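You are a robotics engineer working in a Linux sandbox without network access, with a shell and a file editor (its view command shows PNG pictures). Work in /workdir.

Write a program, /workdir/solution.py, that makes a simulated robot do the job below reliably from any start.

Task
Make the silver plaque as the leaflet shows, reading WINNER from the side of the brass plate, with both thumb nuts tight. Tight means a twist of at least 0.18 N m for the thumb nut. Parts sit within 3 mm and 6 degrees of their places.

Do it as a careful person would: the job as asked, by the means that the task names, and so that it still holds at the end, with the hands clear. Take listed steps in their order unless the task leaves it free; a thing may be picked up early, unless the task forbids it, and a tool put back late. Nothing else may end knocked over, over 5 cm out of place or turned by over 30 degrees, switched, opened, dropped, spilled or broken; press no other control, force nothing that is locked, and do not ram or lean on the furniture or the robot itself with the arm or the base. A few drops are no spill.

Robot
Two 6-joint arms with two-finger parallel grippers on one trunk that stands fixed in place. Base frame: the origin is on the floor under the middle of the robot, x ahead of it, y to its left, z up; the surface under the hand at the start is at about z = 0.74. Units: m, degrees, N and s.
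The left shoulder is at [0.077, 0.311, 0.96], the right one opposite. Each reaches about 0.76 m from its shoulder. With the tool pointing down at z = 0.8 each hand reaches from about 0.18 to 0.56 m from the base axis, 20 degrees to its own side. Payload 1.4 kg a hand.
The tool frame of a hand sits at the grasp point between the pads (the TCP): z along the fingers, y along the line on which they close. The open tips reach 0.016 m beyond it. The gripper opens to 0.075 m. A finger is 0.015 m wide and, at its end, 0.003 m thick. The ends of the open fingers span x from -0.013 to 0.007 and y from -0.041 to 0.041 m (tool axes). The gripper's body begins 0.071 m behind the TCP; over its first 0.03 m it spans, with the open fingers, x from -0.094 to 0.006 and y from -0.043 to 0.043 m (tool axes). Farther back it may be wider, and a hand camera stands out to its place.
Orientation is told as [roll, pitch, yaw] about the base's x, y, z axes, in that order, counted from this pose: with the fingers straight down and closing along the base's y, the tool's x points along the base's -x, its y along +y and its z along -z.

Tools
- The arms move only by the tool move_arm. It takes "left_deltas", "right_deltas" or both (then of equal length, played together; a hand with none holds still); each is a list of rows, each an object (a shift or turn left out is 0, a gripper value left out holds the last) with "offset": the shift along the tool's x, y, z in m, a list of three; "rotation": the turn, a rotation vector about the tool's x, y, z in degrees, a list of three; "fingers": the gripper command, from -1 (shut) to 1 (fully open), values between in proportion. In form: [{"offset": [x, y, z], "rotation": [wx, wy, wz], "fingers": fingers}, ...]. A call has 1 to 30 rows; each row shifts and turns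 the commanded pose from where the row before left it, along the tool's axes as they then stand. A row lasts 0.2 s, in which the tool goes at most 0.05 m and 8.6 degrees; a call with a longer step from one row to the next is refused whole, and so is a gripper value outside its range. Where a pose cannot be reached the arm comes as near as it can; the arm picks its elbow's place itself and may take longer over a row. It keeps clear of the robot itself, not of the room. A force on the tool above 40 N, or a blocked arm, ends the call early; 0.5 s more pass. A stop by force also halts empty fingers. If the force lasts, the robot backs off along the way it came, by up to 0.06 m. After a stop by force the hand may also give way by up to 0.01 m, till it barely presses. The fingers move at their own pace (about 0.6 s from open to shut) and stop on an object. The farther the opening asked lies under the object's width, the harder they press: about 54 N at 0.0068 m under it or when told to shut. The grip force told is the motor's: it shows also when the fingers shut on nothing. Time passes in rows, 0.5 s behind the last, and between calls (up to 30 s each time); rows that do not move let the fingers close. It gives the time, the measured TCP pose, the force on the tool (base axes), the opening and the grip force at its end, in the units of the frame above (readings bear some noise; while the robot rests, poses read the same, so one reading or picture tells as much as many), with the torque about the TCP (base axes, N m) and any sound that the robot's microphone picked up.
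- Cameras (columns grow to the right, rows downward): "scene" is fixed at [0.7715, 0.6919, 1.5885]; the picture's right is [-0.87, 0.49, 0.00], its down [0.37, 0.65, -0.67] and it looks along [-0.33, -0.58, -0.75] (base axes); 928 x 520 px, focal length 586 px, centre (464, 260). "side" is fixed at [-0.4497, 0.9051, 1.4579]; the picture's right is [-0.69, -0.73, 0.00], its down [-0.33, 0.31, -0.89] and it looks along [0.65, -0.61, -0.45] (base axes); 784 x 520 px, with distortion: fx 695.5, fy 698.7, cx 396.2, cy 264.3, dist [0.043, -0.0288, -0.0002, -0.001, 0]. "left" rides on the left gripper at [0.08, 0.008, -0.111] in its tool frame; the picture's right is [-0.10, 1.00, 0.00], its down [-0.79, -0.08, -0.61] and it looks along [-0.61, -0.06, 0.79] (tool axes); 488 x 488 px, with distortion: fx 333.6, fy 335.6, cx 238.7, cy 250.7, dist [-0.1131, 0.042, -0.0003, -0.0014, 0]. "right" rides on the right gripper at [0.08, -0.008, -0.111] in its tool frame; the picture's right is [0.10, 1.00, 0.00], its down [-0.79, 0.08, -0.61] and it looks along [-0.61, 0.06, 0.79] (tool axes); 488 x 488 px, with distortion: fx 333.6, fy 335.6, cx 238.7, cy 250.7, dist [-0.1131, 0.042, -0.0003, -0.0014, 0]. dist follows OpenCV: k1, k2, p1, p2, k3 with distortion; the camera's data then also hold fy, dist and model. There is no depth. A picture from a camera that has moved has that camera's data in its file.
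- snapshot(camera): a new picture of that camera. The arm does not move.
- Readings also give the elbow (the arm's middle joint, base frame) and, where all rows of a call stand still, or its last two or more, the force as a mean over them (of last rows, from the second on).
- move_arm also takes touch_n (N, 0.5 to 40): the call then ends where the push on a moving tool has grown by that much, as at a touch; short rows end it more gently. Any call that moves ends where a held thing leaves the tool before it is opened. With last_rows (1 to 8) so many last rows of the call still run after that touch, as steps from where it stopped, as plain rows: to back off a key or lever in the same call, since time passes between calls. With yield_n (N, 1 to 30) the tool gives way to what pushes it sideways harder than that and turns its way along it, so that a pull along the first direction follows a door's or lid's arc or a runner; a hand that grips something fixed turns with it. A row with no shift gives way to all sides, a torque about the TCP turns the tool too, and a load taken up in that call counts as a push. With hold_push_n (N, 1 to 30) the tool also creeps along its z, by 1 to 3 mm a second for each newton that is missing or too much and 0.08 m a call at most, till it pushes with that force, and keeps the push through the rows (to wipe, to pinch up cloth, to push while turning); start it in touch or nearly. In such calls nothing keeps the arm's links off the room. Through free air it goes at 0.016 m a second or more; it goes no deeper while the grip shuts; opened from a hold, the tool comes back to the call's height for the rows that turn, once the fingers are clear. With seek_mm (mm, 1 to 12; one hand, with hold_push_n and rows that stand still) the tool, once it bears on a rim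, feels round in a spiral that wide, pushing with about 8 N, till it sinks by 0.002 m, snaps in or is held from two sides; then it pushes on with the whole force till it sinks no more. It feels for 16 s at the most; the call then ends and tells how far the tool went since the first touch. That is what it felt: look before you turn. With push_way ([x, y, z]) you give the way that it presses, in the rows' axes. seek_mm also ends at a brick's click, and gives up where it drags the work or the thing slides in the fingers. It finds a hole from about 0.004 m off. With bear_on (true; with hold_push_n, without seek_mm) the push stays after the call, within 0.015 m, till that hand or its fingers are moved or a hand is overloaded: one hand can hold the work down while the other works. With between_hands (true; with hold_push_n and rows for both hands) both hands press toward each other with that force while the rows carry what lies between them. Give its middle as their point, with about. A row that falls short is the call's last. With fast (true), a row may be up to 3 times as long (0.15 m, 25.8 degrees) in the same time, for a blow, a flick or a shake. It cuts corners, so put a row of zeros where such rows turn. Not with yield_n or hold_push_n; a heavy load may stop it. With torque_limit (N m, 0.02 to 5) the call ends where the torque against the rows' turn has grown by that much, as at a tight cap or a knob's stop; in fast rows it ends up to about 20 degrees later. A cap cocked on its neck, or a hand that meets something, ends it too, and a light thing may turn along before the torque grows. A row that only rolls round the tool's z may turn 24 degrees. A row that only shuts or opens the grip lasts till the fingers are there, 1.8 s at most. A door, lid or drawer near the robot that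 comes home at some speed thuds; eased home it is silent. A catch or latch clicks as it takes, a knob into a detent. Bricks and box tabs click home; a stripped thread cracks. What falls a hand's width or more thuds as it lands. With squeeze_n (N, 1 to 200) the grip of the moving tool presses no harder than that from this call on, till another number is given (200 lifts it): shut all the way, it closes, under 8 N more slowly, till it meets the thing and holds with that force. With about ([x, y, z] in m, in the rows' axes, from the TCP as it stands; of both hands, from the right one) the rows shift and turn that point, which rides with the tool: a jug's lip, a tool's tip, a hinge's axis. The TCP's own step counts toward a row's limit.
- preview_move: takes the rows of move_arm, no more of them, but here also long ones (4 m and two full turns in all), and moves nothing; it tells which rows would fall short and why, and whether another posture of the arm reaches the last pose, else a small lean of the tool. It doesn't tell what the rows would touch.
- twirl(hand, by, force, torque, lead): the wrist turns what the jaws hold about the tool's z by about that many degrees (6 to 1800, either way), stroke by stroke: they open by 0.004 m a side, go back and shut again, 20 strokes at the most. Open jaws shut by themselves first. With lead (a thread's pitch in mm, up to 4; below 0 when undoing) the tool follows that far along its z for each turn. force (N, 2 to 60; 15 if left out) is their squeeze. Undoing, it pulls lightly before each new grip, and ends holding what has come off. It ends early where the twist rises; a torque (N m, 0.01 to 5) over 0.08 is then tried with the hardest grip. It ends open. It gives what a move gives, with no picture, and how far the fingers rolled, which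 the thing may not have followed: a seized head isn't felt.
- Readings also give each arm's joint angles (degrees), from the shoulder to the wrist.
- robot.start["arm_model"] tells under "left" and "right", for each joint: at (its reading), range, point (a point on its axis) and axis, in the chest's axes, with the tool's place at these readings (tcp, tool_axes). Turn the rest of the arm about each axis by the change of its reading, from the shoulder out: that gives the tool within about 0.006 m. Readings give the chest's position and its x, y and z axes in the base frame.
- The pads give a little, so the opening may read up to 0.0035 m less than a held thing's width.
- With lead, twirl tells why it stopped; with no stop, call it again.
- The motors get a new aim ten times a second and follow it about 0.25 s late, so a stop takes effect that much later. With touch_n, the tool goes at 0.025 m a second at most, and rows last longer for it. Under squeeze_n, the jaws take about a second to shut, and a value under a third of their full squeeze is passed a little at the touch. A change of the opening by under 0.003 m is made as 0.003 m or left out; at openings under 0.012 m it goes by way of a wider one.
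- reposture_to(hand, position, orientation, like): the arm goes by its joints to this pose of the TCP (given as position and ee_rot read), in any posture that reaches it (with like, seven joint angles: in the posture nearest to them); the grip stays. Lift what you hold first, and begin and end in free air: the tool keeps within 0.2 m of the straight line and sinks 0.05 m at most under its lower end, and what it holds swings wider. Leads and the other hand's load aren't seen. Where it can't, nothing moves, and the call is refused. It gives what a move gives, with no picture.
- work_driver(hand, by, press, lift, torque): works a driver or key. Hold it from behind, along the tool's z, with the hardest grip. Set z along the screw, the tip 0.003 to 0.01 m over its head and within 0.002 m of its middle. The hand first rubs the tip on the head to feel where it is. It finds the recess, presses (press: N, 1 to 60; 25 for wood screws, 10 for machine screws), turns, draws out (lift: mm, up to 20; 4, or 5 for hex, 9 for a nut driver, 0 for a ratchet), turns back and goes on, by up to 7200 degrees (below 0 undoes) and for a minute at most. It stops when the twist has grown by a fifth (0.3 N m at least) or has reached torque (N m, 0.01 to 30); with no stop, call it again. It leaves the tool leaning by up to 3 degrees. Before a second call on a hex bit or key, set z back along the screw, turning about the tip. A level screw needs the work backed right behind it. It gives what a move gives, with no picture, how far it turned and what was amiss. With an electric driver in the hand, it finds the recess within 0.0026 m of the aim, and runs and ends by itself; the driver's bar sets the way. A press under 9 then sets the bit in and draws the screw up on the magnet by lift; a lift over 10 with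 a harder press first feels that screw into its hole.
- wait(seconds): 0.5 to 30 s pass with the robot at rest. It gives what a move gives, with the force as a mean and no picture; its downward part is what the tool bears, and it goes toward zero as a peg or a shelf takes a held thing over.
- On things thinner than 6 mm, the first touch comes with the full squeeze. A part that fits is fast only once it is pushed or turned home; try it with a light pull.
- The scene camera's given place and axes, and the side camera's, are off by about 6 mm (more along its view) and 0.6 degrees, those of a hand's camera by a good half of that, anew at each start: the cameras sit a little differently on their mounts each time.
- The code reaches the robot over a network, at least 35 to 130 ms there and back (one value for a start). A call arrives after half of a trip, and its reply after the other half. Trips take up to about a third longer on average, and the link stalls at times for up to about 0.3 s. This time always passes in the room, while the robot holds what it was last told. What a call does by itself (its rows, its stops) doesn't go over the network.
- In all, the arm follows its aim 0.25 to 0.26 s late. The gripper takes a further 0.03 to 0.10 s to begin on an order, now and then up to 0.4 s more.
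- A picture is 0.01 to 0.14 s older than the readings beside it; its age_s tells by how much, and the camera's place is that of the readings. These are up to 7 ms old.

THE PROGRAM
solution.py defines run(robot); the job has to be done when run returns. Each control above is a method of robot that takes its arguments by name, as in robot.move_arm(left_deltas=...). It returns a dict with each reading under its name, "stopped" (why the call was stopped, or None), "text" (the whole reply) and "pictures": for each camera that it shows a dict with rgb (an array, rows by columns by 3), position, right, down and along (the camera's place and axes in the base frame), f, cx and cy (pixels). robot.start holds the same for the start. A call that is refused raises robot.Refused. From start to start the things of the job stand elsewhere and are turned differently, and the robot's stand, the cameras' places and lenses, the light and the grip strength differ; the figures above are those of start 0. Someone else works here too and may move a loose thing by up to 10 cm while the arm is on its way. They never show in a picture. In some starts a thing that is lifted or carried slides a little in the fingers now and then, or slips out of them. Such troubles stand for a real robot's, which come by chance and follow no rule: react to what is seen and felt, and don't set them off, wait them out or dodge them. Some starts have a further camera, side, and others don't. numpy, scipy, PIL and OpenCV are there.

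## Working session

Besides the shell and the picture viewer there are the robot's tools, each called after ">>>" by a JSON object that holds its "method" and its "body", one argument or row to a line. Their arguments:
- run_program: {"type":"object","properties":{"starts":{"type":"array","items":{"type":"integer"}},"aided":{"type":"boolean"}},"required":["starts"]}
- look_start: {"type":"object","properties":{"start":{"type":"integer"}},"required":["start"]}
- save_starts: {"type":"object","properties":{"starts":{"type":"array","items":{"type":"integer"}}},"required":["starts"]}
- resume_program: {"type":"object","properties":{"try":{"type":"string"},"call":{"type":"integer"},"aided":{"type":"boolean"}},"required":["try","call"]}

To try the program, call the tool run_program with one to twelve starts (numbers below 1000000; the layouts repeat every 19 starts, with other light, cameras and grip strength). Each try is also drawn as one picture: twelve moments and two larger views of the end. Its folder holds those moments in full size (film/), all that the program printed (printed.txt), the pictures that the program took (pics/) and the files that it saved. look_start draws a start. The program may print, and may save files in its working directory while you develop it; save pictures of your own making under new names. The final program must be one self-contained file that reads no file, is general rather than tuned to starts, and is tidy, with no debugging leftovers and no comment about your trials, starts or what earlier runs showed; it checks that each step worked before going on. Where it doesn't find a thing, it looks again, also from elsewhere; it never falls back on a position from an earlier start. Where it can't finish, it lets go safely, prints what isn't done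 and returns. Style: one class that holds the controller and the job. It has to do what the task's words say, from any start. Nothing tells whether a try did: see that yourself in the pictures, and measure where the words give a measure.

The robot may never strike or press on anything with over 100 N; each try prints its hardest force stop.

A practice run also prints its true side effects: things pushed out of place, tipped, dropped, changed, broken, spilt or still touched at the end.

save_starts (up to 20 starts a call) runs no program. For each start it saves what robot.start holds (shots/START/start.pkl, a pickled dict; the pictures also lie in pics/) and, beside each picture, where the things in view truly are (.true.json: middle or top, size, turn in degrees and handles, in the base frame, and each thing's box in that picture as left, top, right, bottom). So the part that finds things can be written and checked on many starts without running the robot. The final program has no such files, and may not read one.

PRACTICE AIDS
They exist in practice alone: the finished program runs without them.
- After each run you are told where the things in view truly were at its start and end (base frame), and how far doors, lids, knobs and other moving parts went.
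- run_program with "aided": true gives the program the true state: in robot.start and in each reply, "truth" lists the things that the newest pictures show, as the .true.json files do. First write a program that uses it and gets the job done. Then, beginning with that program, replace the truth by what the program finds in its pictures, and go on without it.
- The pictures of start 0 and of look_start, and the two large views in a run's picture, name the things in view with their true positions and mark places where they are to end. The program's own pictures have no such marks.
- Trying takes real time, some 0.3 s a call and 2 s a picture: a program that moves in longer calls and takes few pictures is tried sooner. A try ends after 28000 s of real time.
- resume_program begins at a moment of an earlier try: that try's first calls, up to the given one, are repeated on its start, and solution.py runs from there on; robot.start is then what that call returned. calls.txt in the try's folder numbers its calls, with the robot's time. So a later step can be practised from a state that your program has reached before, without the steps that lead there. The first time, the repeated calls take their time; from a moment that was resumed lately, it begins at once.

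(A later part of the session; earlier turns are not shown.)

```bash
cd /workdir; cat src/c_core.py src/d_vision.py
```

```text
class PlaqueMaker:
    """The controller and the job."""

    def __init__(self, robot):
        self.robot = robot
        self.state = robot.start
        self.random = np.random.default_rng(0)
        self.errors, self.cov = np.zeros(0), np.zeros((0, 0))
        self.arms, self.things, self.spare, self.found = {}, {}, [], 0
        self.burden, self.holds = None, {}
        for hand in HANDS:
            self.model_arm(hand)

    # ------------------------------------------------------------------ arms

    def model_arm(self, hand):
        """Sets up an arm's geometry, its unknown errors and what rides on its hand."""
        start = self.robot.start
        data = start['arm_model'][hand]
        chest, home = np.eye(4), np.eye(4)
        chest[:3] = np.array([*start['chest axes'], start['chest position']]).T
        home[:3] = np.array([*data['tool_axes'], data['tcp']]).T
        home = step(gap(np.eye(4), chest @ home))
        sigma = np.r_[np.full(6, 2.5 * DEG), np.array([0, 0.1, 0.15, 0.7, 1, 0.5]) * DEG, np.full(6, 0.08 * DEG),
                      spread(8, 0.7), SLACK]
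        arm = self.arms[hand] = SimpleNamespace(
            home=home, zero=np.array(data['at'])[JOINTS] * DEG, limits=np.array(data['range'])[JOINTS] * DEG,
            points=carry(chest, np.array(data['point'])[JOINTS]),
            axes=unit(np.array(data['axis'])[JOINTS] @ chest[:3, :3].T),
            slots=self.allot(sigma), lag=LAG.copy(), weight=0, trim=np.zeros(2), side=1 if hand == 'left' else -1)
        tool, axes, points = self.chain(hand, UPRIGHT)
        wrist = np.r_[points[5, :2], points[4, 2]]
        upper, fore = points[2] - points[1], points[3] - points[2]
        arm.shape = SimpleNamespace(
            foot=np.r_[points[0, :2], points[1, 2]], shoulder=points[1, 0] - points[0, 0],
            upper=np.hypot(*upper[::2]), fore=np.hypot(*fore[::2]), bend=np.arctan2(*fore[::2]),
            link=wrist[2] - points[3, 2], wrist=inv(tool) @ np.r_[wrist, 1], sense=np.sign(axes.sum(1)))
        arm.q = arm.looked = self.read_joints(hand)
        arm.aim = arm.q.copy()
        picture = start['pictures'][hand]
        camera = np.eye(4)
        camera[:3] = np.array([picture[key] for key in ('right', 'down', 'along', 'position')]).T
        mount = step(gap(self.read_pose(hand), camera))
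        self.add(f'{hand} camera', 'camera', hand, mount, spread(3.5, 0.4))
        for kind in ('palm', 'guard', 'jaws', 'finger -1', 'finger 1'):
            self.add(f'{hand} {kind}', kind, hand, np.eye(4), np.zeros(6))
        self.take_readings(hand)

    def read_pose(self, hand):
        roll, pitch, yaw = self.state[f'{hand}_ee_rot']
        pose = turn('z', yaw) @ turn('y', pitch) @ turn('x', roll) @ DOWN
        pose[:3, 3] = self.state[f'{hand}_position']
        return pose

    def read_joints(self, hand):
        """The joint readings, refined by the finer reading of the tool's pose."""
        q = np.array(self.state[f'{hand}_joint angles'])[JOINTS] * DEG
        return self.solve(lambda angles: self.nominal(hand, angles), self.read_pose(hand), q)[0]

    def take_readings(self, hand):
        arm = self.arms[hand]
        arm.q = self.read_joints(hand)
        arm.push = np.tanh((arm.aim - arm.q) / (0.1 * DEG))
        arm.opening = self.state[f'{hand}_gripper_width'] / MM
        arm.tool = None
        for side in (-1, 1):
            self.things[f'{hand} finger {side}'].local = shift(y=side * arm.opening / 2)

    def chain(self, hand, q):
        """The tool's pose and the joints' axes and points at these angles."""
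        arm = self.arms[hand]
        pose, axes, points = np.eye(4), np.zeros((6, 3)), np.zeros((6, 3))
        for k in range(6):
            axes[k] = pose[:3, :3] @ arm.axes[k]
            points[k] = pose[:3, :3] @ arm.points[k] + pose[:3, 3]
            joint = np.eye(4)
            joint[:3, :3] = cv2.Rodrigues(arm.axes[k] * (q[k] - arm.zero[k]))[0]
            joint[:3, 3] = arm.points[k] - joint[:3, :3] @ arm.points[k]
            pose = pose @ joint
        return pose @ arm.home, axes, points

    def nominal(self, hand, q):
        """The tool's pose as the robot reckons it, and its Jacobian in the tool's axes."""
        pose, axes, points = self.chain(hand, q)
        return pose, np.c_[np.cross(axes, pose[:3, 3] - points) @ pose[:3, :3], axes @ pose[:3, :3]].T

    def actual(self, hand, q, push=0):
        """The tool's true pose, with its Jacobian by the arm's errors.

        These are, six of each: the joints' offsets, their sag under the arm's weight,
        their backlash, the misplacement of the arm's foot, and a slack that fades.
        """
        arm = self.arms[hand]
        offset, sag, backlash, foot, slack = self.errors[arm.slots].reshape(5, 6)
        pose, axes, points = self.chain(hand, q)
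        centres = np.array([(points[1] + points[2]) / 2, (points[2] + points[3]) / 2, points[3], points[4],
                            *carry(pose, np.array([(-0.04, 0, -0.1), (0, 0, 0)]))])
        weights = np.triu(np.ones((6, 6)), -1) * [15, 10, 4.5, 4, 7.5, arm.weight]
        levers = weights @ centres - weights.sum(1)[:, None] * points
        load = axes[:, 1] * levers[:, 0] - axes[:, 0] * levers[:, 1]
        pose, jacobian = self.nominal(hand, q + offset + sag * load + backlash * push)
        stand = step(np.r_[arm.shape.foot, 0, 0, 0])
        reach = inv(stand) @ pose
        return (stand @ step(foot) @ reach @ step(slack),
                np.c_[jacobian, jacobian * load, jacobian * push, adjoint(reach), np.eye(6)])

    @staticmethod
    def solve(forward, target, q):
        """The angles near q at which forward gives the target, and what is left of the gap."""
        scale = np.array([1, 1, 1, 0.3, 0.3, 0.3])
        for _ in range(20):
            pose, jacobian = forward(q)
            error, jacobian = gap(pose, target) * scale, jacobian[:, :6] * scale[:, None]
            if np.abs(error).max() < 2e-5:
                break
            change = np.linalg.solve(jacobian.T @ jacobian + 2e-5 * np.eye(6), jacobian.T @ error)
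            q = q + change * min(1, 0.3 / np.abs(change).max())
        return q, np.linalg.norm(error)

    def postures(self, hand, poses):
        """Rough angles for an array of true tool poses, and a cost that is infinite out of reach."""
        arm = self.arms[hand]
        shape = arm.shape
        offset, _, _, foot, _ = self.errors[arm.slots].reshape(5, 6)
        poses = inv(step(np.r_[shape.foot, 0, 0, 0]) @ step(foot)) @ poses
        wrist = (poses @ shape.wrist)[..., :3]
        bearing = np.arctan2(wrist[..., 1], wrist[..., 0])
        cos, sin = np.cos(bearing)[..., None], np.sin(bearing)[..., None]
        ahead = poses[..., 0, :3] * cos + poses[..., 1, :3] * sin
        across = poses[..., 1, :3] * cos - poses[..., 0, :3] * sin
        pitch = np.arctan2(ahead[..., 2], poses[..., 2, 2]) % (2 * np.pi)
        out = np.hypot(wrist[..., 0], wrist[..., 1]) - shape.shoulder - shape.link * np.sin(pitch)
        up = wrist[..., 2] - shape.link * np.cos(pitch)
        span = np.hypot(out, up)
        elbow = np.arccos(np.clip((span ** 2 - shape.upper ** 2 - shape.fore ** 2)
                                  / (2 * shape.upper * shape.fore), -1, 1))
        shoulder = np.arctan2(out, up) - np.arctan2(shape.fore * np.sin(elbow),
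                                                    shape.upper + shape.fore * np.cos(elbow))
        q = np.stack([bearing, shoulder, elbow - shape.bend, pitch - shoulder - elbow + shape.bend,
                      -np.arcsin(np.clip(across[..., 2], -1, 1)), np.arctan2(across[..., 0], across[..., 1])], -1)
        q = q * shape.sense + UPRIGHT - offset
        room = np.minimum(q - arm.limits[:, 0], arm.limits[:, 1] - q).min(-1) / DEG
        spare = (shape.upper + shape.fore - span) / MM
        cost = np.exp(-np.maximum(room, 0) / 8) + 2 * np.exp(-np.maximum(spare, 0) / 18) \
            + 0.5 * (q[..., 4] - np.pi / 2) ** 2
        return q, np.where((room > 4) & (spare > 5) & (span > 0.16) & (out > 0.08), cost, np.inf)

    def angles(self, hand, pose, push=0):
        """The joint readings at which the tool truly has this pose, or the nearest that can be had."""
        arm = self.arms[hand]
        q = self.postures(hand, pose)[0]
        q[2] = max(q[2], 5 * DEG - arm.shape.bend)
        q = self.solve(lambda angles: self.actual(hand, angles, push), pose, q)[0]
        return self.bounded(hand, q)

    def bounded(self, hand, q):
        arm = self.arms[hand]
        lower = arm.limits[:, 0] + 0.5 * DEG
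        lower[2] = 8 * DEG - arm.shape.bend
        return np.clip(q, lower, arm.limits[:, 1] - 0.5 * DEG)

    # ------------------------------------------------------------- estimator

    def allot(self, sigma):
        """Room in the filter for further unknowns."""
        size = len(self.errors)
        self.errors = np.pad(self.errors, (0, len(sigma)))
        self.cov = np.pad(self.cov, (0, len(sigma))) + np.diag(np.pad(sigma, (size, 0)) ** 2)
        return slice(size, size + len(sigma))

    def add(self, name, kind, parent, local, sigma):
        slots = self.spare.pop() if self.spare else self.allot(np.zeros(6))
        self.things[name] = SimpleNamespace(kind=kind, model=MODELS[kind], slots=slots)
        self.attach(name, parent, sigma, local)

    def forget(self, name):
        self.spare.append(self.things.pop(name).slots)

    def attach(self, name, parent, sigma, local=None):
        """Lets a thing ride on a new parent, forgetting what tied it to the rest."""
        thing = self.things[name]
        thing.local = inv(self.where(parent)) @ self.where(name) if local is None else local
        thing.parent = parent
        self.cov[thing.slots, :] = self.cov[:, thing.slots] = 0
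        self.loosen(name, sigma)

    def loosen(self, name, sigma):
        """Adds doubt to a thing's pose, given along its parent's axes."""
        thing = self.things[name]
        self.cov[thing.slots, thing.slots] += turned(sigma, thing.local)

    def tool(self, hand):
        arm = self.arms[hand]
        if arm.tool is None:
            arm.tool = self.actual(hand, arm.q, arm.push)
        return arm.tool

    def where(self, name):
        """The pose of a thing or of a hand's tool in the base frame."""
        if name is None:
            return np.eye(4)
        if name in HANDS:
            return self.tool(name)[0]
        return self.where(self.things[name].parent) @ self.things[name].local

    def sensitivity(self, name):
        """How a pose changes, in its own axes, with the filter's unknowns."""
        jacobian = np.zeros((6, len(self.errors)))
        if name in HANDS:
            jacobian[:, self.arms[name].slots] = self.tool(name)[1]
        elif name is not None:
            thing = self.things[name]
            jacobian = adjoint(thing.local) @ self.sensitivity(thing.parent)
            jacobian[:, thing.slots] += np.eye(6)
        return jacobian

    def relative(self, origin, name):
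        """A thing's pose in another's frame, with its Jacobian."""
        pose = inv(self.where(origin)) @ self.where(name)
        return pose, self.sensitivity(name) - adjoint(pose) @ self.sensitivity(origin)

    def update(self, jacobian, information, pull):
        """Takes in a measurement of a pose, given in information form."""
        shared = self.cov @ jacobian.T
        gain = shared @ np.linalg.inv(np.eye(6) + information @ jacobian @ shared)
        self.cov -= gain @ information @ shared.T
        self.cov = (self.cov + self.cov.T) / 2
        change = gain @ pull
        for arm in self.arms.values():
            self.errors[arm.slots] += change[arm.slots]
            arm.tool = None
        for thing in self.things.values():
            thing.local = thing.local @ step(change[thing.slots])

    def lay_flat(self, name, height):
        """Takes in that a thing lies level on the bench, at that height."""
        pose, jacobian = self.relative('bench', name)
        information = np.diag([0, 0, 1, 1, 1, 0] / spread(0.15, [0.1, 0.03, 1]) ** 2)
        self.update(jacobian, information, information @ gap(pose, level(pose, height)))

    def fade_slack(self, hand):
        """What was learnt about an arm's slack holds only near where it was learnt."""
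        arm = self.arms[hand]
        keep = np.exp(-np.sqrt(np.abs(arm.q - arm.looked).max() / (25 * DEG)))
        slots = slice(arm.slots.stop - 6, arm.slots.stop)
        self.errors[slots] *= keep
        self.cov[slots, :] *= keep
        self.cov[:, slots] *= keep
        self.cov[slots, slots] += np.diag(SLACK ** 2) * (1 - keep ** 2)
        arm.looked, arm.tool = arm.q, None

    def root(self, name):
        """The hand that a thing rides on, if any."""
        while name in self.things:
            name = self.things[name].parent
        return name

    def planes(self, names, origin=None):
        """The solids of these things, as planes in the frame of origin."""
        frame = self.where(origin)
        return np.concatenate([np.zeros((0, 10, 4))] + [
            self.things[name].model.solids @ (inv(self.where(name)) @ frame) for name in names])

    # ---------------------------------------------------------- edge fitting

    @staticmethod
    def make_view(hand, picture):
        """A picture with one image for each colour that edges are sought in."""
        rgb = np.float32(picture['rgb'])
        r, g, b = np.moveaxis(rgb, 2, 0)
        layers = [r - np.maximum(g, b), rgb.min(2), b - (r + g) / 2, r, g - b - np.abs(r - g) / 2, r - g, rgb]
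        lens = np.array([[picture['f'], 0, picture['cx']], [0, picture['fy'], picture['cy']], [0, 0, 1]])
        return SimpleNamespace(hand=hand, camera=f'{hand} camera', rgb=rgb, lens=lens, soft={},
                               dist=np.array(picture['dist'], float), size=np.array(rgb.shape[1::-1]),
                               layers=[np.ascontiguousarray(np.maximum(layer, 0)) for layer in layers])

    @staticmethod
    def project(view, points):
        x, y = np.moveaxis(points[..., :2] / np.maximum(points[..., 2:], 1e-3), -1, 0)
        k1, k2, p1, p2 = view.dist[:4]
        square = np.minimum(x * x + y * y, 2)
        gain = 1 + k1 * square + k2 * square ** 2
        bent = np.stack([x * gain + 2 * p1 * x * y + p2 * (square + 2 * x * x),
                         y * gain + 2 * p2 * x * y + p1 * (square + 2 * y * y)], -1)
        return bent * np.diag(view.lens)[:2] + view.lens[:2, 2]

    def back_project(self, view, pixels, height):
        """The points at this height in the base frame that the pixels show."""
        rays = cv2.undistortPoints(np.array(pixels, float).reshape(-1, 1, 2), view.lens, view.dist)[:, 0]
        camera = self.where(view.camera)
        rays = np.c_[rays, np.ones(len(rays))] @ camera[:3, :3].T
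        return camera[:3, 3] + rays * (height - camera[2, 3]) / np.minimum(rays[:, 2:], -0.02)

    @staticmethod
    def hidden(points, planes, margin=0.0, skin=3 * MM):
        """Which points the solids hide from the origin; a margin makes the solids larger."""
        if not len(planes) or not len(points):
            return np.zeros(len(points), bool)
        slope = np.einsum('nk,hpk->nhp', points, planes[..., :3]) + 1e-12
        crossing = (margin - planes[..., 3]) / slope
        enter = np.where(slope < 0, crossing, 0).max(2)
        leave = np.where(slope > 0, crossing, np.inf).min(2)
        return (enter < np.minimum(leave, 1 - skin / np.linalg.norm(points, axis=1, keepdims=True))).any(1)

    def blockers(self, view, name=None):
        """The solids of the hands, and those of all else but the named thing, in the camera's frame."""
        hands = [other for other, thing in self.things.items() if thing.kind in ('palm', 'finger -1', 'finger 1')]
        others = [other for other, thing in self.things.items()
                  if other not in (name, *hands) and thing.kind != 'guard']
        return self.planes(hands, view.camera), self.planes(others, view.camera)

    def trace(self, view, edges, pose):
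        """Edge samples in the camera's frame, their pixels, and their outward normals in the picture."""
        points, along = carry(pose, edges[:, :3]), edges[:, 3:6] @ pose[:3, :3].T
        points = points + unit(np.cross(points, along)) * edges[:, 12:13]
        pixels = self.project(view, points)
        tangents = unit(self.project(view, points + 0.1 * MM * along) - pixels)
        return points, pixels, tangents[:, ::-1] * [-1, 1]

    @staticmethod
    def slopes(view, pose, points, normals):
        """How far the pixels go along the normals for a step of the pose."""
        depth = points[:, 2:]
        pull = np.c_[normals, -(normals * points[:, :2]).sum(1, keepdims=True) / depth] * view.lens[0, 0] / depth
        return np.c_[pull @ pose[:3, :3], np.cross(points - pose[:3, 3], pull) @ pose[:3, :3]]

    def visible(self, view, shape, pose, blockers):
        """The edge samples that the picture should show."""
        edges = shape.edges
        points, pixels, _ = self.trace(view, edges, pose)
        sight = unit(points) @ pose[:3, :3]
        seen, unseen = edges[:, 6:9], edges[:, 9:12]
        shown = (points[:, 2] > 0.03) & (pixels > 5).all(1) & (pixels < view.size - 6).all(1)
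        shown &= (sight * seen).sum(1) <= -0.2 * np.abs(seen).max(1)
        shown &= (sight * unseen).sum(1) >= 0.1 * np.abs(unseen).max(1)
        for planes, margin in ((shape.solids @ inv(pose), -0.6 * MM), (blockers[0], 0.3 * MM), (blockers[1], 0)):
            shown[shown] = ~self.hidden(points[shown], planes, margin)
        return edges[shown]

    @staticmethod
    def contrast(colour, inside, outside):
        """How much two values differ, as a share of their level, in the way that an edge should."""
        if colour == ANY:
            return np.linalg.norm(inside - outside, axis=-1) / (np.maximum(inside, outside).max(-1) + 30)
        return (inside - outside) / (np.maximum(inside, outside) + 12)

    def hunt(self, view, edges, pose, cov):
        """The pose that suits the picture best among ever closer random tries."""
        root = np.linalg.cholesky(cov + 1e-14 * np.eye(6))
        edges = edges[::len(edges) // 100 + 1]
        best, scale = np.zeros(6), 1.25
        for _ in range(5):
            now = pose @ step(root @ best)
            points, pixels, normals = self.trace(view, edges, now)
            moves = np.stack([self.slopes(view, now, points, np.tile(axis, (len(edges), 1))) @ root
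                              for axis in np.eye(2)], 1)
            blur = scale * np.sqrt((moves ** 2).sum((1, 2)).mean())
            if blur < 1.5:
                break
            tries = self.random.normal(size=(int(np.clip(8 * blur ** 2, 300, 9000)), 6)) * scale
            tries[0] = 0
            spots = np.float32(pixels + (tries @ moves.reshape(-1, 6).T).reshape(len(tries), -1, 2))
            reach = int(np.clip(blur / 6, 2, 5))
            score = -0.004 * len(edges) * ((best + tries) ** 2).sum(1)
            for colour in np.unique(edges[:, 13]).astype(int):
                if (colour, reach) not in view.soft:
                    view.soft[colour, reach] = cv2.GaussianBlur(view.layers[colour], (0, 0), reach / 2)
                chosen = edges[:, 13] == colour
                sides = [lookup(view.soft[colour, reach], spots[:, chosen] + way * reach * normals[chosen])
                         for way in (-1, 1)]
                score += np.minimum(self.contrast(colour, *sides), 0.35 if colour == ANY else 0.7).sum(1)
            best, scale = best + tries[score.argmax()], scale * 0.4
        return pose @ step(root @ best)

    def seek_edges(self, view, edges, pose, radius):
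        """Where the picture has each edge within a radius of pixels, and whether it has it at all."""
        _, pixels, normals = self.trace(view, edges, pose)
        offsets = np.arange(-radius - 2.5, radius + 2.6, 0.5)
        lines = pixels[:, None] + normals[:, None] * offsets[:, None]
        offsets, found = offsets[5:-5], np.zeros(len(edges), bool)
        for colour in np.unique(edges[:, 13]).astype(int):
            chosen = np.flatnonzero(edges[:, 13] == colour)
            along = (normals[chosen, ::-1] * [0.7, -0.7])[:, None]
            profile = sum(lookup(view.layers[colour], lines[chosen] + k * along) for k in (-1, 0, 1)) / 3
            drop = profile[:, :-2] - profile[:, 2:]
            drop = np.linalg.norm(drop, axis=-1) if colour == ANY else np.maximum(drop, 0)
            wide = self.contrast(colour, profile[:, 1:-9], profile[:, 9:-1])
            peak = (drop[:, 4:-4] * np.clip(wide, 0, 0.5) * np.exp(-0.7 * (offsets / radius) ** 2)).argmax(1)
            rows = np.arange(len(chosen))
            near = drop[rows[:, None], peak[:, None] + np.arange(9)]
            weights = np.maximum(near - 0.3 * near[:, 4:5], 0)
            place = offsets[peak] + weights @ np.linspace(-2, 2, 9) / (weights.sum(1) + 1e-9)
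            pixels[chosen] += normals[chosen] * (place - EDGE_BLOOM[colour])[:, None]
            found[chosen] = (near[:, 4] > 3) & (wide[rows, peak] > (0.1 if colour == ANY else 0.25))
        return pixels, normals, found

    def fit(self, view, shape, expected, cov, blockers):
        """Fits a model to the picture; None if too little of it is in sight."""
        edges = self.visible(view, shape, expected, blockers)
        if len(edges) < 14:
            return None
        pose = self.hunt(view, edges, expected, cov)
        prior = np.linalg.inv(cov + np.diag(spread(0.02, 0.005) ** 2))
        edges = self.visible(view, shape, pose, blockers)
        if len(edges) < 14:
            return None
        noise = EDGE_NOISE[edges[:, 13].astype(int)]
        for radius in (4, 3, 2, 2):
            targets, normals, found = self.seek_edges(view, edges, pose, radius)
            for _ in range(3):
                points, pixels, _ = self.trace(view, edges, pose)
                misses = ((pixels - targets) * normals).sum(1)
                slopes = self.slopes(view, pose, points, normals)
                weights = found / (noise ** 2 + (misses / radius) ** 2) / max(1, found.sum() / 30)
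                information, gradient = slopes.T * weights @ slopes, slopes.T * weights @ misses
                moved = gap(expected, pose)
                pose = pose @ step(-np.linalg.solve(information + prior, gradient + prior @ moved))
        good = found & (np.abs(misses) < 0.7 + noise)
        outline = good[edges[:, 13] == BLUE]
        share = min(good.mean(), outline.mean() + 0.15) if len(outline) > 12 else good.mean()
        return SimpleNamespace(pose=pose, information=information, pull=information @ moved - gradient,
                               share=share, count=good.sum(), strain=moved @ prior @ moved,
                               edges=edges, targets=targets, normals=normals, misses=misses, found=found)

    def track(self, view, name, doubt=None):
        """Corrects the filter by a thing's look: True if seen, False if missing, None if out of sight."""
        thing = self.things[name]
        expected, jacobian = self.relative(view.camera, name)
        blockers = self.blockers(view, name)
        if thing.kind == 'jaws':
            blockers = blockers[0][:0], blockers[1][:0]
        cov = jacobian @ self.cov @ jacobian.T + (0 if doubt is None else turned(doubt, thing.local))
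        result = self.last = self.fit(view, thing.model, expected, cov, blockers)
        if result is None:
            return None
        if result.share < (0.5 if doubt is None else 0.6) or result.count < 12 or result.strain > 35:
            return False
        colours = result.edges[:, 13]
        legible = ANY not in colours and len(colours) > 0.7 * (thing.model.edges[:, 13] != ANY).sum()
        if thing.kind in STROKES and legible and list(STROKES)[self.likeness(view, result.pose).argmax()] != thing.kind:
            return False
        if doubt is not None:
            thing.local = thing.local @ inv(expected) @ result.pose
            self.loosen(name, doubt)
            return self.track(view, name)
        self.update(jacobian, result.information, result.pull)
        return True
```

```bash
cd /workdir; cat src/e_find.py
```

```text
    # --------------------------------------------------------- finding parts

    def loose(self, *kinds):
        """The tiles and nuts that lie about."""
        return [name for name, thing in self.things.items()
                if thing.parent is None and thing.kind in (kinds or (*STROKES, 'nut'))]

    def middle(self, name):
        return carry(self.where(name), self.things[name].model.middle)[0]

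    def relief(self, points, names):
        """The height of the highest of these things over each point."""
        heights = np.full(len(points), TABLE)
        for planes in self.planes(names):
            slope = planes[:, 2] + 1e-12
            crossing = -(points[:, :2] @ planes[:, :2].T + planes[:, 3]) / slope
            top, bottom = crossing[:, slope > 0].min(1), crossing[:, slope < 0].max(1)
            heights = np.where(top > bottom, np.maximum(heights, top), heights)
        return heights

    def likeness(self, view, poses):
        """How much tiles at these poses in the camera's frame look like each sign."""
        patches = lookup(view.layers[INK], self.project(view, carry(poses, TILE_GRID)))
        patches = unit(patches - patches.mean(-1, keepdims=True))
        return patches @ np.array([MODELS[kind].pattern for kind in STROKES]).T

    def lay(self, view, pixel, shape, turns, anchor):
        """Poses for a part that rests in each of these turns and shows its anchor point at the pixel."""
        height, ground = TABLE + 0.009, [name for name in self.things if name in ('mat', 'rest', *BIG)]
        for _ in range(2):
            height = self.relief(self.back_project(view, pixel, height + 0.015), ground)[0]
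        offsets = turns[:, :3, :3] @ anchor
        heights = height + offsets[:, 2] - carry(turns, shape.points)[..., 2].min(1)
        poses = turns.copy()
        poses[:, :3, 3] = self.back_project(view, np.tile(pixel, (len(turns), 1)), heights[:, None]) - offsets
        return poses

    @staticmethod
    def resting_doubt(pose, sideways, yaw):
        """A part that lies flat is sure in height and tilt; one that leans is not."""
        flat = abs(pose[2, 2]) > 0.9999
        return spread([sideways, sideways, 0.5 if flat else 4], [0.5 if flat else 7] * 2 + [yaw])

    def best_fit(self, view, guesses, sideways, yaw):
        """The best of some (kind, pose, bonus) guesses after fitting, as (score, kind, pose, doubt)."""
        camera, blockers = self.where(view.camera), self.blockers(view)
        best = (0, None, None, None)
        for kind, pose, bonus in guesses:
            doubt = self.resting_doubt(pose, sideways, yaw)
            result = self.fit(view, MODELS[kind], inv(camera) @ pose, turned(doubt, pose), blockers)
            if result is None or result.count < 25:
                continue
            score = result.share + bonus - 0.003 * result.strain
            if kind in STROKES:
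                score = (score + self.likeness(view, result.pose)[list(STROKES).index(kind)]) / 2
            if score > best[0]:
                best = score, kind, camera @ result.pose, self.resting_doubt(pose, 10, 10)
        return best

    def identify_tile(self, view, pixels):
        """Matches the outline of a blue patch, then the sign on it."""
        ways = circle(1) / np.linalg.norm(circle(1)[0])
        extent = (pixels @ ways.T).max(0) + 0.4
        centre = extent @ ways / 8
        shape = MODELS['L']
        poses = self.lay(view, centre, shape, TILE_TURNS, np.array([0, 0, 16 * MM]))
        seen = inv(self.where(view.camera)) @ poses
        corners = self.project(view, carry(seen, shape.points[1::2]))
        misfit = np.abs((corners @ ways.T).max(1) - extent).mean(1) / (extent - ways @ centre).mean()
        bonus = np.where(tilt_of(poses) < 1, 0, -0.06)
        facing = (seen[:, :3, 2] * unit(seen[:, :3, 3])).sum(1) < -0.25
        chosen = np.argsort(np.where(facing, misfit - bonus, np.inf))[:40]
        nudges = np.array([shift(x, y) for x, y in product((-1.3, 0, 1.3), repeat=2)])
        likeness = self.likeness(view, seen[chosen, None] @ nudges) + bonus[chosen, None, None]
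        guesses = []
        for k, nudge, sign in zip(*np.unravel_index(np.argsort(-likeness, None)[:80], likeness.shape)):
            kind, pose = list(STROKES)[sign], poses[chosen[k]] @ nudges[nudge]
            if likeness[k, nudge, sign] > max(0.4, likeness.max() - 0.2) and not any(
                    kind == other and bonus[chosen[k]] == extra and abs(pose[:3, 0] @ known[:3, 0]) > 0.9
                    for other, known, extra in guesses):
                guesses.append((kind, pose, bonus[chosen[k]]))
        return self.best_fit(view, guesses[:6], 2, 6)

    def identify_nut(self, view, pixels):
        """Tries a nut standing on either end, then leaning and lying."""
        poses = self.lay(view, pixels.mean(0), MODELS['nut'], NUT_TURNS, np.array([0, 0, 14 * MM]))
        guesses = [('nut', pose, 0 if abs(pose[2, 2]) > 0.99 else -0.05) for pose in poses]
        best = self.best_fit(view, guesses[:2], 4, 8)
        return best if best[0] > 0.85 else max(best, self.best_fit(view, guesses[2:], 4, 8), key=lambda b: b[0])

    def patches(self, view, mask):
        """The pixels of those patches of a mask, whole or in pieces, that could be a small part in the open."""
        _, labels, stats, _ = cv2.connectedComponentsWithStats(np.uint8(mask))
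        pieces = [cv2.findNonZero(np.uint8(labels == k))[:, 0] for k in np.argsort(-stats[:, 4])
                  if k and stats[k, 4] >= 5]
        camera = self.where(view.camera)
        screens = np.concatenate([self.blockers(view)[0], self.planes(['leaflet'], view.camera)])
        while pieces:
            pixels, others, pieces = pieces[0], pieces[1:], []
            point = self.back_project(view, pixels.mean(0), TABLE + 0.025)
            scale = view.lens[0, 0] * MM / carry(inv(camera), point)[0, 2]
            for piece in others:
                if 2 * cv2.minEnclosingCircle(np.vstack([pixels, piece]))[1] < 44 * scale:
                    pixels = np.vstack([pixels, piece])
                else:
                    pieces.append(piece)
            x, y, _ = carry(inv(self.where('bench')), point)[0] / MM
            if scale > 0.6 and 18 < np.ptp(pixels, axis=0).max() / scale < 58 and len(pixels) > 30 * scale ** 2 \
                    and abs(x) < 540 and -150 < y < 460 and not self.hidden(carry(inv(camera), point), screens)[0]:
                yield pixels

    def discover(self, view, known):
        """Adds the tiles and nuts that the picture shows besides the known things."""
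        r, g, b = np.moveaxis(cv2.GaussianBlur(view.rgb, (0, 0), 0.8), 2, 0)
        free = np.ones(r.shape, np.uint8)
        for name in known:
            self.blank_out(view, free, name)
        blue = (b - (r + g) / 2 > 0.36 * (b + 10)) & (b > 1.2 * g)
        brass = (g - b - 0.5 * np.abs(r - g) > 0.27 * (g + 10)) & (r > 0.7 * g)
        for mask, identify in ((blue, self.identify_tile), (brass, self.identify_nut)):
            for pixels in list(self.patches(view, mask & (free > 0)))[:8]:
                score, kind, pose, doubt = identify(view, pixels)
                self.trial = score, kind, pose, pixels.mean(0)
                if score < 0.68:
                    continue
                middle = carry(pose, MODELS[kind].middle)[0]
                for name in self.loose():
                    if name not in known and np.linalg.norm(self.middle(name) - middle) < 0.022:
                        self.forget(name)
                self.found += 1
                name = f'{kind} {self.found}'
                self.add(name, kind, None, pose, doubt)
                if self.track(view, name):
                    self.blank_out(view, free, name)
                    known.append(name)
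                else:
                    self.forget(name)

    def blank_out(self, view, mask, name):
        """Clears a mask where the thing shows blue or brass."""
        thing = self.things[name]
        patches = [thing.model.points] if hasattr(thing.model, 'middle') else []
        if name == 'base':
            patches = [cloud(oblong(124, 30, y=-47), 0, 1)] + [cloud(circle(6, x), 0, 30) for x in (-STUD, STUD)]
        for points in patches:
            points = carry(inv(self.where(view.camera)) @ self.where(name), points)
            if points[:, 2].min() > 0.02:
                hull = cv2.convexHull(np.int32(self.project(view, points).round()))
                cv2.fillConvexPoly(mask, hull, 0)
                cv2.polylines(mask, [hull], True, 0, 3)

    def snapshot(self, hand):
        picture = self.robot.snapshot(camera=hand)['pictures'][hand]
        view = self.make_view(hand, picture)
        self.fade_slack(hand)
        return view

    def doubt(self, name):
        """How far a thing may have been nudged without notice, along its parent's axes."""
        if self.root(name):
            return spread(4, 7)
        if name in BIG:
            return spread([4, 4, 0.1], [0.05, 0.02, 1])
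        if name in self.fitted('nut'):
            return spread([0.1, 0.1, 2], [0.5, 0.5, 0])
        if name in self.fitted(*STROKES):
            return spread([0.5, 0.5, 2], [2, 2, 0.5])
        return self.resting_doubt(self.where(name), 5, 12)

    def study(self, view, search=True):
        """Tracks all that the picture shows; tells for each thing in sight whether it is there."""
        if self.arms[view.hand].opening > OPEN - 0.6:
            self.track(view, f'{view.hand} jaws')
        small = [name for name, thing in self.things.items() if hasattr(thing.model, 'middle')]
        camera = self.where(view.camera)[:3, 3]
        names = [name for name in BIG if name in self.things]
        names += [name for name in small if np.linalg.norm(self.middle(name) - camera) < 0.45]
        sights = {name: self.track(view, name) for name in names}
        missing = [name for name in names if sights[name] is False]
        if missing and not any(sights[name] for name in names if self.root(name) != view.hand):
            slots = self.arms[view.hand].slots
            self.cov[slots, slots][-6:, -6:] += np.diag(3 * SLACK) ** 2
            sights.update({name: self.track(view, name) for name in missing})
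        for name in missing:
            if not sights[name] and (name in BIG or np.linalg.norm(self.middle(name) - camera) < 0.3):
                sights[name] = self.track(view, name, self.doubt(name))
        if search:
            gone = [name for name in self.loose() if sights.get(name) is False]
            self.discover(view, [name for name in ['base', *small] if name not in gone])
        return sights

    def look(self, hand, search=False):
        return self.study(self.snapshot(hand), search)
```

```bash
cd /workdir; cat src/f_move.py
```

```text
    # ---------------------------------------------------------------- motion

    def call(self, control, **arguments):
        """Runs one of the robot's controls and takes in its readings."""
        self.state = getattr(self.robot, control)(**arguments)
        for hand in HANDS:
            self.take_readings(hand)
        return self.state

    def play(self, paths, openings=None, **options):
        """Sends joint aims, a list for each hand, as rows; False if the robot stopped early."""
        openings = openings or {}
        poses = {hand: [self.chain(hand, q)[0] for q in (self.arms[hand].aim, *path)] for hand, path in paths.items()}
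        rows = {hand: [] for hand in paths}
        aims = {hand: [] for hand in paths}
        for k in range(max(map(len, paths.values()))):
            ends = {hand: [poses[hand][min(j, len(poses[hand]) - 1)] for j in (k, k + 1)] for hand in paths}
            gaps = {hand: gap(*ends[hand]) for hand in paths}
            parts = 1 + int(max(max(np.linalg.norm(six[:3]) / 0.049, np.linalg.norm(six[3:]) / (8.5 * DEG))
                                for six in gaps.values()) / (3 if options.get('fast') else 1))
            for hand, part in product(paths, range(parts)):
                six = gap(step(gaps[hand] * part / parts), step(gaps[hand] * (part + 1) / parts))
                row = {'offset': six[:3].tolist(), 'rotation': (six[3:] / DEG).tolist()}
                if hand in openings:
                    row['fingers'] = float(np.clip(2 * openings[hand] / OPEN - 1, -1, 1))
                rows[hand].append(row)
                aims[hand].append(paths[hand][min(k, len(paths[hand]) - 1)])
        for first in range(0, len(next(iter(rows.values()))), 30):
            for hand in paths:
                self.arms[hand].aim = aims[hand][first:first + 30][-1]
            reply = self.call('move_arm', **{f'{hand}_deltas': rows[hand][first:first + 30] for hand in paths},
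                              **options)
            if reply['stopped']:
                for hand in paths:
                    self.anchor(hand, self.arms[hand].q)
                return False
        for hand in paths:
            self.arms[hand].aim = paths[hand][-1]
        return True

    def anchor(self, hand, q):
        """Tells the robot its aim outright: after a stop it is unknown, and over many rows it drifts."""
        self.arms[hand].aim = q.copy()
        pose = self.chain(hand, q)[0] @ DOWN
        with suppress(self.robot.Refused):
            self.call('reposture_to', hand=hand, position=pose[:3, 3].tolist(), like=np.insert(q / DEG, 2, 0).tolist(),
                      orientation=Rotation.from_matrix(pose[:3, :3]).as_euler('xyz', degrees=True).tolist())

    def give(self, hand, q, press):
        """How far the joints yield to the load, and to pressing down with that force."""
        pose, axes, points = self.chain(hand, q)
        return np.cross(axes, pose[:3, 3] - points)[:, 2] * (self.arms[hand].weight - press) / STIFFNESS

    def lead(self, hand, path, press):
        """Aims that run ahead of a joint path by as much as load and friction hold each joint back."""
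        arm = self.arms[hand]
        changes = np.diff([arm.q, *path], axis=0)
        return [self.bounded(hand, q + self.give(hand, q, force) + arm.lag * np.tanh(change / (0.02 * DEG)))
                for q, change, force in zip(path, changes, np.broadcast_to(press, len(path)))]

    def follow(self, paths, openings=None, press=0, **options):
        """Goes along joint paths; an empty hand learns from its arrival how much the joints lag."""
        starts = {hand: self.arms[hand].q for hand in paths}
        done = self.play({hand: self.lead(hand, path, press) for hand, path in paths.items()}, openings, **options)
        for hand, path in paths.items():
            arm = self.arms[hand]
            recent = path[-1] - [starts[hand], *path][max(0, len(path) - 3)]
            lag = (arm.aim - arm.q) * np.sign(recent)
            telling = (np.abs(recent) > 0.6 * DEG) & (lag > 0) & (lag < 2.5 * LAG)
            if done and not (arm.weight or np.any(press) or options):
                arm.lag = np.where(telling, arm.lag + 0.1 * (lag - arm.lag), arm.lag)
        return done

    def sweep(self, ways, **options):
        """Takes the tools through lists of true poses, one pose a row."""
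        paths = {}
        for hand, poses in ways.items():
            arm = self.arms[hand]
            push = np.tanh((self.angles(hand, poses[-1], arm.push) - arm.q) / (0.1 * DEG))
            paths[hand] = [self.angles(hand, shift(*arm.trim) @ pose, push) for pose in poses]
        return self.follow(paths, **options)

    def glide(self, targets, pace=6, **options):
        """Moves the tools straight to true poses, by pace millimetres a row at most."""
        gaps = {hand: gap(self.where(hand), target) for hand, target in targets.items()}
        count = 2 + int(max(np.linalg.norm(six * [1, 1, 1, 0.12, 0.12, 0.12]) for six in gaps.values()) / (pace * MM))
        return self.sweep({hand: [self.where(hand) @ step(six * k / count) for k in range(1, count + 1)]
                           for hand, six in gaps.items()}, **options)

    def nudge(self, shifts):
        """Shifts the tools sideways (tool axes) by the wrists alone, which go in finer steps than the arms."""
        paths = {}
        for hand, wanted in shifts.items():
            arm = self.arms[hand]
            change = np.zeros(6)
            change[3:5] = np.linalg.lstsq(self.tool(hand)[1][:2, 3:5], wanted[:2], rcond=0.2)[0]
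            stuck = np.maximum(0.7 * arm.lag - (arm.aim - arm.q) * np.sign(change), 0)
            paths[hand] = [self.bounded(hand, arm.aim + 0.9 * change + stuck * np.tanh(change / (0.15 * DEG)))]
        return self.play(paths)

    def settle(self, targets, tolerance):
        """Corrects the tools' positions to a tolerance in millimetres; False if one stays far off."""
        for tries_left in range(5, -1, -1):
            misses = {hand: gap(self.where(hand), target)[:3] for hand, target in targets.items()}
            coarse = [hand for hand, miss in misses.items() if abs(miss[2]) > 2.5 * MM or np.hypot(*miss[:2]) > 5 * MM]
            fine = {hand: miss for hand, miss in misses.items() if np.hypot(*miss[:2]) > tolerance * MM}
            if not tries_left or not (coarse or fine):
                return max(map(np.linalg.norm, misses.values())) < 4.5 * MM
            if not (self.glide({hand: targets[hand] for hand in coarse}) if coarse else self.nudge(fine)):
                return False

    def land(self, targets, heights):
        """Lowers the tools gently from heights (mm) above their targets, and trims later moves by what they miss."""
        done = self.glide({hand: shift(z=heights[hand]) @ target for hand, target in targets.items()}, 4) \
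            and self.glide(targets, 4, press=0.3)
        for hand, target in targets.items():
            arm = self.arms[hand]
            miss = (self.where(hand) - target)[:3, 3] / MM
            self.say('   land', hand[0], heights[hand], 'miss', miss, 'trim', arm.trim)
            arm.trim = np.clip(arm.trim - 0.7 * miss[:2] * bool(heights[hand]), -6, 6)
        return done

    def sink(self, targets, heights):
        """Lands held holes on the studs, and circles those that stay up on the tips."""
        if not self.land(targets, heights):
            return False
        ways = {hand: [offset @ target for offset in SPIRAL] for hand, target in targets.items()
                if heights[hand] and (self.where(hand) - target)[2, 3] > 4 * MM}
        return not ways or self.sweep(ways, press=0.4)

    def fingers(self, openings, **options):
        return self.play({hand: [self.arms[hand].aim] for hand in openings}, openings, **options)

    def held(self, hand):
        return [name for name, thing in self.things.items()
                if thing.parent == hand and hasattr(thing.model, 'points')]

    def clearance(self, hand, poses, opening, ignore=(), load=True):
        """The least distance (mm) of the hand and its load from all else, for each tool pose."""
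        fingers = FINGER_POINTS + [0, opening / 2 * MM, 0]
        points = np.vstack([fingers, fingers * [1, -1, 1], PALM_POINTS] + [
            carry(self.things[name].local, self.things[name].model.points) for name in self.held(hand) if load])
        margins = np.zeros(len(points))
        margins[2 * len(fingers):][:len(PALM_POINTS)] = 6 * MM
        planes = self.planes([name for name in self.things if self.root(name) != hand and name not in ignore])
        least = []
        for pose in poses:
            near = planes[(planes @ pose[:, 3]).max(1) < 0.25] @ pose
            distances = (near[..., :3] @ points.T + near[..., 3:]).max(1) - margins
            least.append(distances.min(initial=0.1) / MM)
        return np.array(least)

    def hoist(self, hand, q, height):
        """The posture with the arm swung up at the shoulder until the tool is at that height."""
        q = q.copy()
        for _ in range(40):
            if self.actual(hand, q)[0][2, 3] >= height:
                break
            q = self.bounded(hand, q + np.array([0, -1, 0, 0.6, 0, 0]) * DEG)
        return q

    def route(self, hand, goal, opening):
        """A joint path to the goal: the lowest one that keeps clear, else the clearest."""
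        start = self.arms[hand].q
        best = (-np.inf, None)
        for height in (0, 0.82, 0.85, 0.88, 0.93, 1.0):
            corners = [start, self.hoist(hand, start, height), self.hoist(hand, goal, height), goal]
            path = []
            for a, b in zip(corners, corners[1:]):
                count = int(np.ceil(np.abs((b - a) * [1.9, 1.9, 1.6, 1, 1, 1]).max() / (6.5 * DEG)))
                path += [a + (b - a) * k / count for k in range(1, count + 1)]
            path = path or [goal]
            poses = [self.actual(hand, q)[0] for q in (start, *path)]
            clear = self.clearance(hand, poses, opening)
            away = [np.linalg.norm(poses[end][:3, 3] - np.array(poses)[:, :3, 3], axis=1) / MM for end in (0, -1)]
            needed = np.minimum(26, np.minimum(clear[0] + 0.3 * away[0], clear[-1] + 0.3 * away[1]) - 4)
            margin = (clear - needed).min()
            if margin > best[0]:
                best = margin, path
            if margin >= 0:
                break
        return best[1]

    def travel(self, targets, openings=None):
        """Takes the tools round all obstacles to true poses."""
        paths = {}
        for hand, target in targets.items():
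            opening = max(self.arms[hand].opening, (openings or {}).get(hand, 0))
            path = self.route(hand, self.angles(hand, target), opening)
            before = [self.arms[hand].q, *path][-2]
            paths[hand] = path[:-1] + [before + (path[-1] - before) * share for share in (0.6, 0.88, 1)]
        return self.follow(paths, openings)

    def park(self, *hands):
        targets = {hand: shift(270, 450 * self.arms[hand].side, 950) @ DOWN for hand in hands}
        targets = {hand: pose for hand, pose in targets.items()
                   if np.linalg.norm(gap(self.where(hand), pose)[:3]) > 0.04}
        if targets:
            self.travel(targets)

    def vantage(self, hand, point, distance, facing=UP, yaw=None, tilt=None):
        """A tool pose that shows the point from about that distance (m), with its cost."""
        count = 1500
        angles = self.random.uniform([-140, -40, -35], [140, 45, 35], (count, 3))
        poses = np.array([turn('z', z) @ turn('y', -y) @ turn('x', x) @ DOWN for z, y, x in angles])
        cameras = poses @ self.things[f'{hand} camera'].local
        rays = np.c_[self.random.uniform([-0.2, -0.4], [0.2, -0.12], (count, 2)), np.ones(count)]
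        rays = unit((cameras[:, :3, :3] @ rays[..., None])[..., 0])
        ranges = distance * self.random.uniform(1, 1.7, count)
        poses[:, :3, 3] = point - rays * ranges[:, None] - cameras[:, :3, 3]
        q, cost = self.postures(hand, poses)
        cost = cost + 2 * ranges / distance - 4 * np.minimum(-rays @ facing, 0.9) \
            + 0.4 * np.abs(q - self.arms[hand].q).max(1)
        for wanted, angle in zip((yaw, tilt), angles.T):
            cost += 0 if wanted is None else np.abs(angle - wanted) / 15
        for k in np.argsort(cost)[:150]:
            if np.isfinite(cost[k]) and self.clearance(hand, poses[k:k + 1], OPEN)[0] > 24:
                return poses[k], cost[k]
        return None, np.inf

    def inspect(self, point, distance, hands=HANDS, facing=UP):
        """Looks at a point, from where it faces, with the hand that does it best; gives the view, or None."""
        options = {hand: self.vantage(hand, point, distance, facing) for hand in hands}
        hand = min(options, key=lambda name: options[name][1])
        if options[hand][0] is None:
            return None
        self.park(HANDS[hand == 'left'])
        self.travel({hand: options[hand][0]}, {hand: OPEN})
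        view = self.snapshot(hand)
        view.sights = self.study(view)
        return view

    # ----------------------------------------------------------------- survey

    def on_bench(self, x, y, z=0):
        """A point in the base frame, from millimetres along the row and away from the rest's middle."""
        return (self.where('bench') @ shift(x, y, z))[:3, 3]

    def find_bench(self, views):
        """Places the work's furniture by the red strip; False if the pictures do not show it."""
        points = []
        for view in views:
            r, g, b = np.moveaxis(cv2.GaussianBlur(view.rgb, (0, 0), 1), 2, 0)
            count, labels, stats, _ = cv2.connectedComponentsWithStats(np.uint8((r > 2 * g) & (r > 1.8 * b) & (r > 50)))
            if count > 1 and stats[1:, 4].max() > 1200:
                pieces = 1 + np.flatnonzero(stats[1:, 4] > 0.3 * stats[1:, 4].max())
                points.append(self.back_project(view, np.argwhere(np.isin(labels, pieces))[:, ::-1], TABLE + 0.029))
        if not points:
            return False
        x = np.mean([np.median(cloud_[:, 0]) for cloud_ in points])
        low, high = np.percentile(np.vstack(points)[:, 1], [1, 99])
        if high - low < 0.28:
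            return False
        self.add('bench', 'camera', None, shift(x / MM - 43, (low + high) / 2 / MM, TABLE / MM + 9) @ turn('z', -90),
                 spread([15, 15, 0.1], [0.02, 0.02, 1]))
        for name, y, z in (('rest', 0, 0), ('mat', 0, 0), ('leaflet', 0, 0),
                           ('window', -45, 12), ('backing', 43, 12), ('base', HOME, 24)):
            self.add(name, 'base 0' if name == 'base' else name, 'bench', shift(0, y, z),
                     spread([2, 2, 0.15], [0.1, 0.03, 0.5]) * (name in BIG))
        return True

    def calibrate(self):
        """Finds the work, and learns the arms' errors from the strips as seen in different postures."""
        for x, y in ((350, 190), (420, 150), (300, 260)):
            self.travel({hand: shift(x, y * self.arms[hand].side, 970) @ DOWN for hand in HANDS},
                        dict.fromkeys(HANDS, OPEN))
            shots = [(self.snapshot(hand), self.state, self.arms[hand].aim) for hand in HANDS]
            if self.find_bench([shot[0] for shot in shots]):
                break
        else:
            return False
        prior = self.cov.copy()
        for view, _, _ in shots:
            self.study(view, search=False)
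        for hand, other in (HANDS, HANDS[::-1]):
            side = self.arms[hand].side
            self.park(other)
            for along, distance, yaw, tilt in ((150, 0.24, 75, -10), (120, 0.2, 0, 30), (140, 0.19, -75, 0)):
                pose, _ = self.vantage(hand, self.on_bench(-side * along, 20, 20), distance, yaw=yaw * side, tilt=tilt)
                if pose is not None:
                    self.travel({hand: pose})
                    shots.append((self.snapshot(hand), self.state, self.arms[hand].aim))
                    self.study(shots[-1][0], search=False)
        now = self.state, {hand: self.arms[hand].aim for hand in HANDS}
        for _ in range(2):
            size = len(prior)
            self.cov[:size, :size] = prior
            for view, self.state, self.arms[view.hand].aim in shots:
                self.take_readings(view.hand)
                self.fade_slack(view.hand)
                self.study(view, search=False)
        self.state = now[0]
        for hand in HANDS:
            self.arms[hand].aim = now[1][hand]
            self.take_readings(hand)
        return True

    def survey(self):
        """Looks over both sides of the mat for the tiles and nuts."""
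        for hand in HANDS:
            for x, y in ((280, -40), (350, 40), (270, 110), (350, 190), (290, 260)):
                self.inspect(self.on_bench(-x * self.arms[hand].side, y, 10), 0.25, [hand])
        self.say(self.loose())
        return bool(self.loose())

    def find(self, kind, place):
        """The loose part of that kind nearest to a place; if none is known, looks until one is, or gives None."""
        spots = [self.on_bench(x, y, 10) for x in (-420, -280, -100, 100, 280, 420) for y in (-40, 110, 270)]
        for spot in sorted(spots, key=lambda point: np.linalg.norm(point - place)):
            if self.loose(kind):
                break
            self.say('search', kind, spot / MM)
            self.inspect(spot, 0.2, facing=self.random.choice(SLANTS))
        return min(self.loose(kind), key=lambda name: np.linalg.norm(self.middle(name) - place), default=None)

    def confirm(self, name):
        """Looks for a fitted part from two other places; True if it is where it should be."""
        self.say('RECOVER confirm', name)
        views = (self.inspect(self.middle(name), distance) for distance in (0.2, 0.16))
        return any(view and view.sights.get(name) for view in views)

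    def relocate(self, name):
        """Looks at both ends of a long thing, allowing ever more for its having moved; True once both are seen."""
        for reach in (8, 20, 45):
            seen = 0
            for hand in HANDS:
                end = self.where(name) @ shift(-150 * self.arms[hand].side)
                view = self.inspect(end[:3, 3], 0.22 + 2 * reach * MM, [hand])
                if view is not None:
                    seen += bool(view.sights[name]
                                 or self.track(view, name, spread([reach, reach, 6], [5, 2, reach / 3])))
            self.say('relocate', name, reach, seen)
            if seen == 2:
                return True
        return False
```

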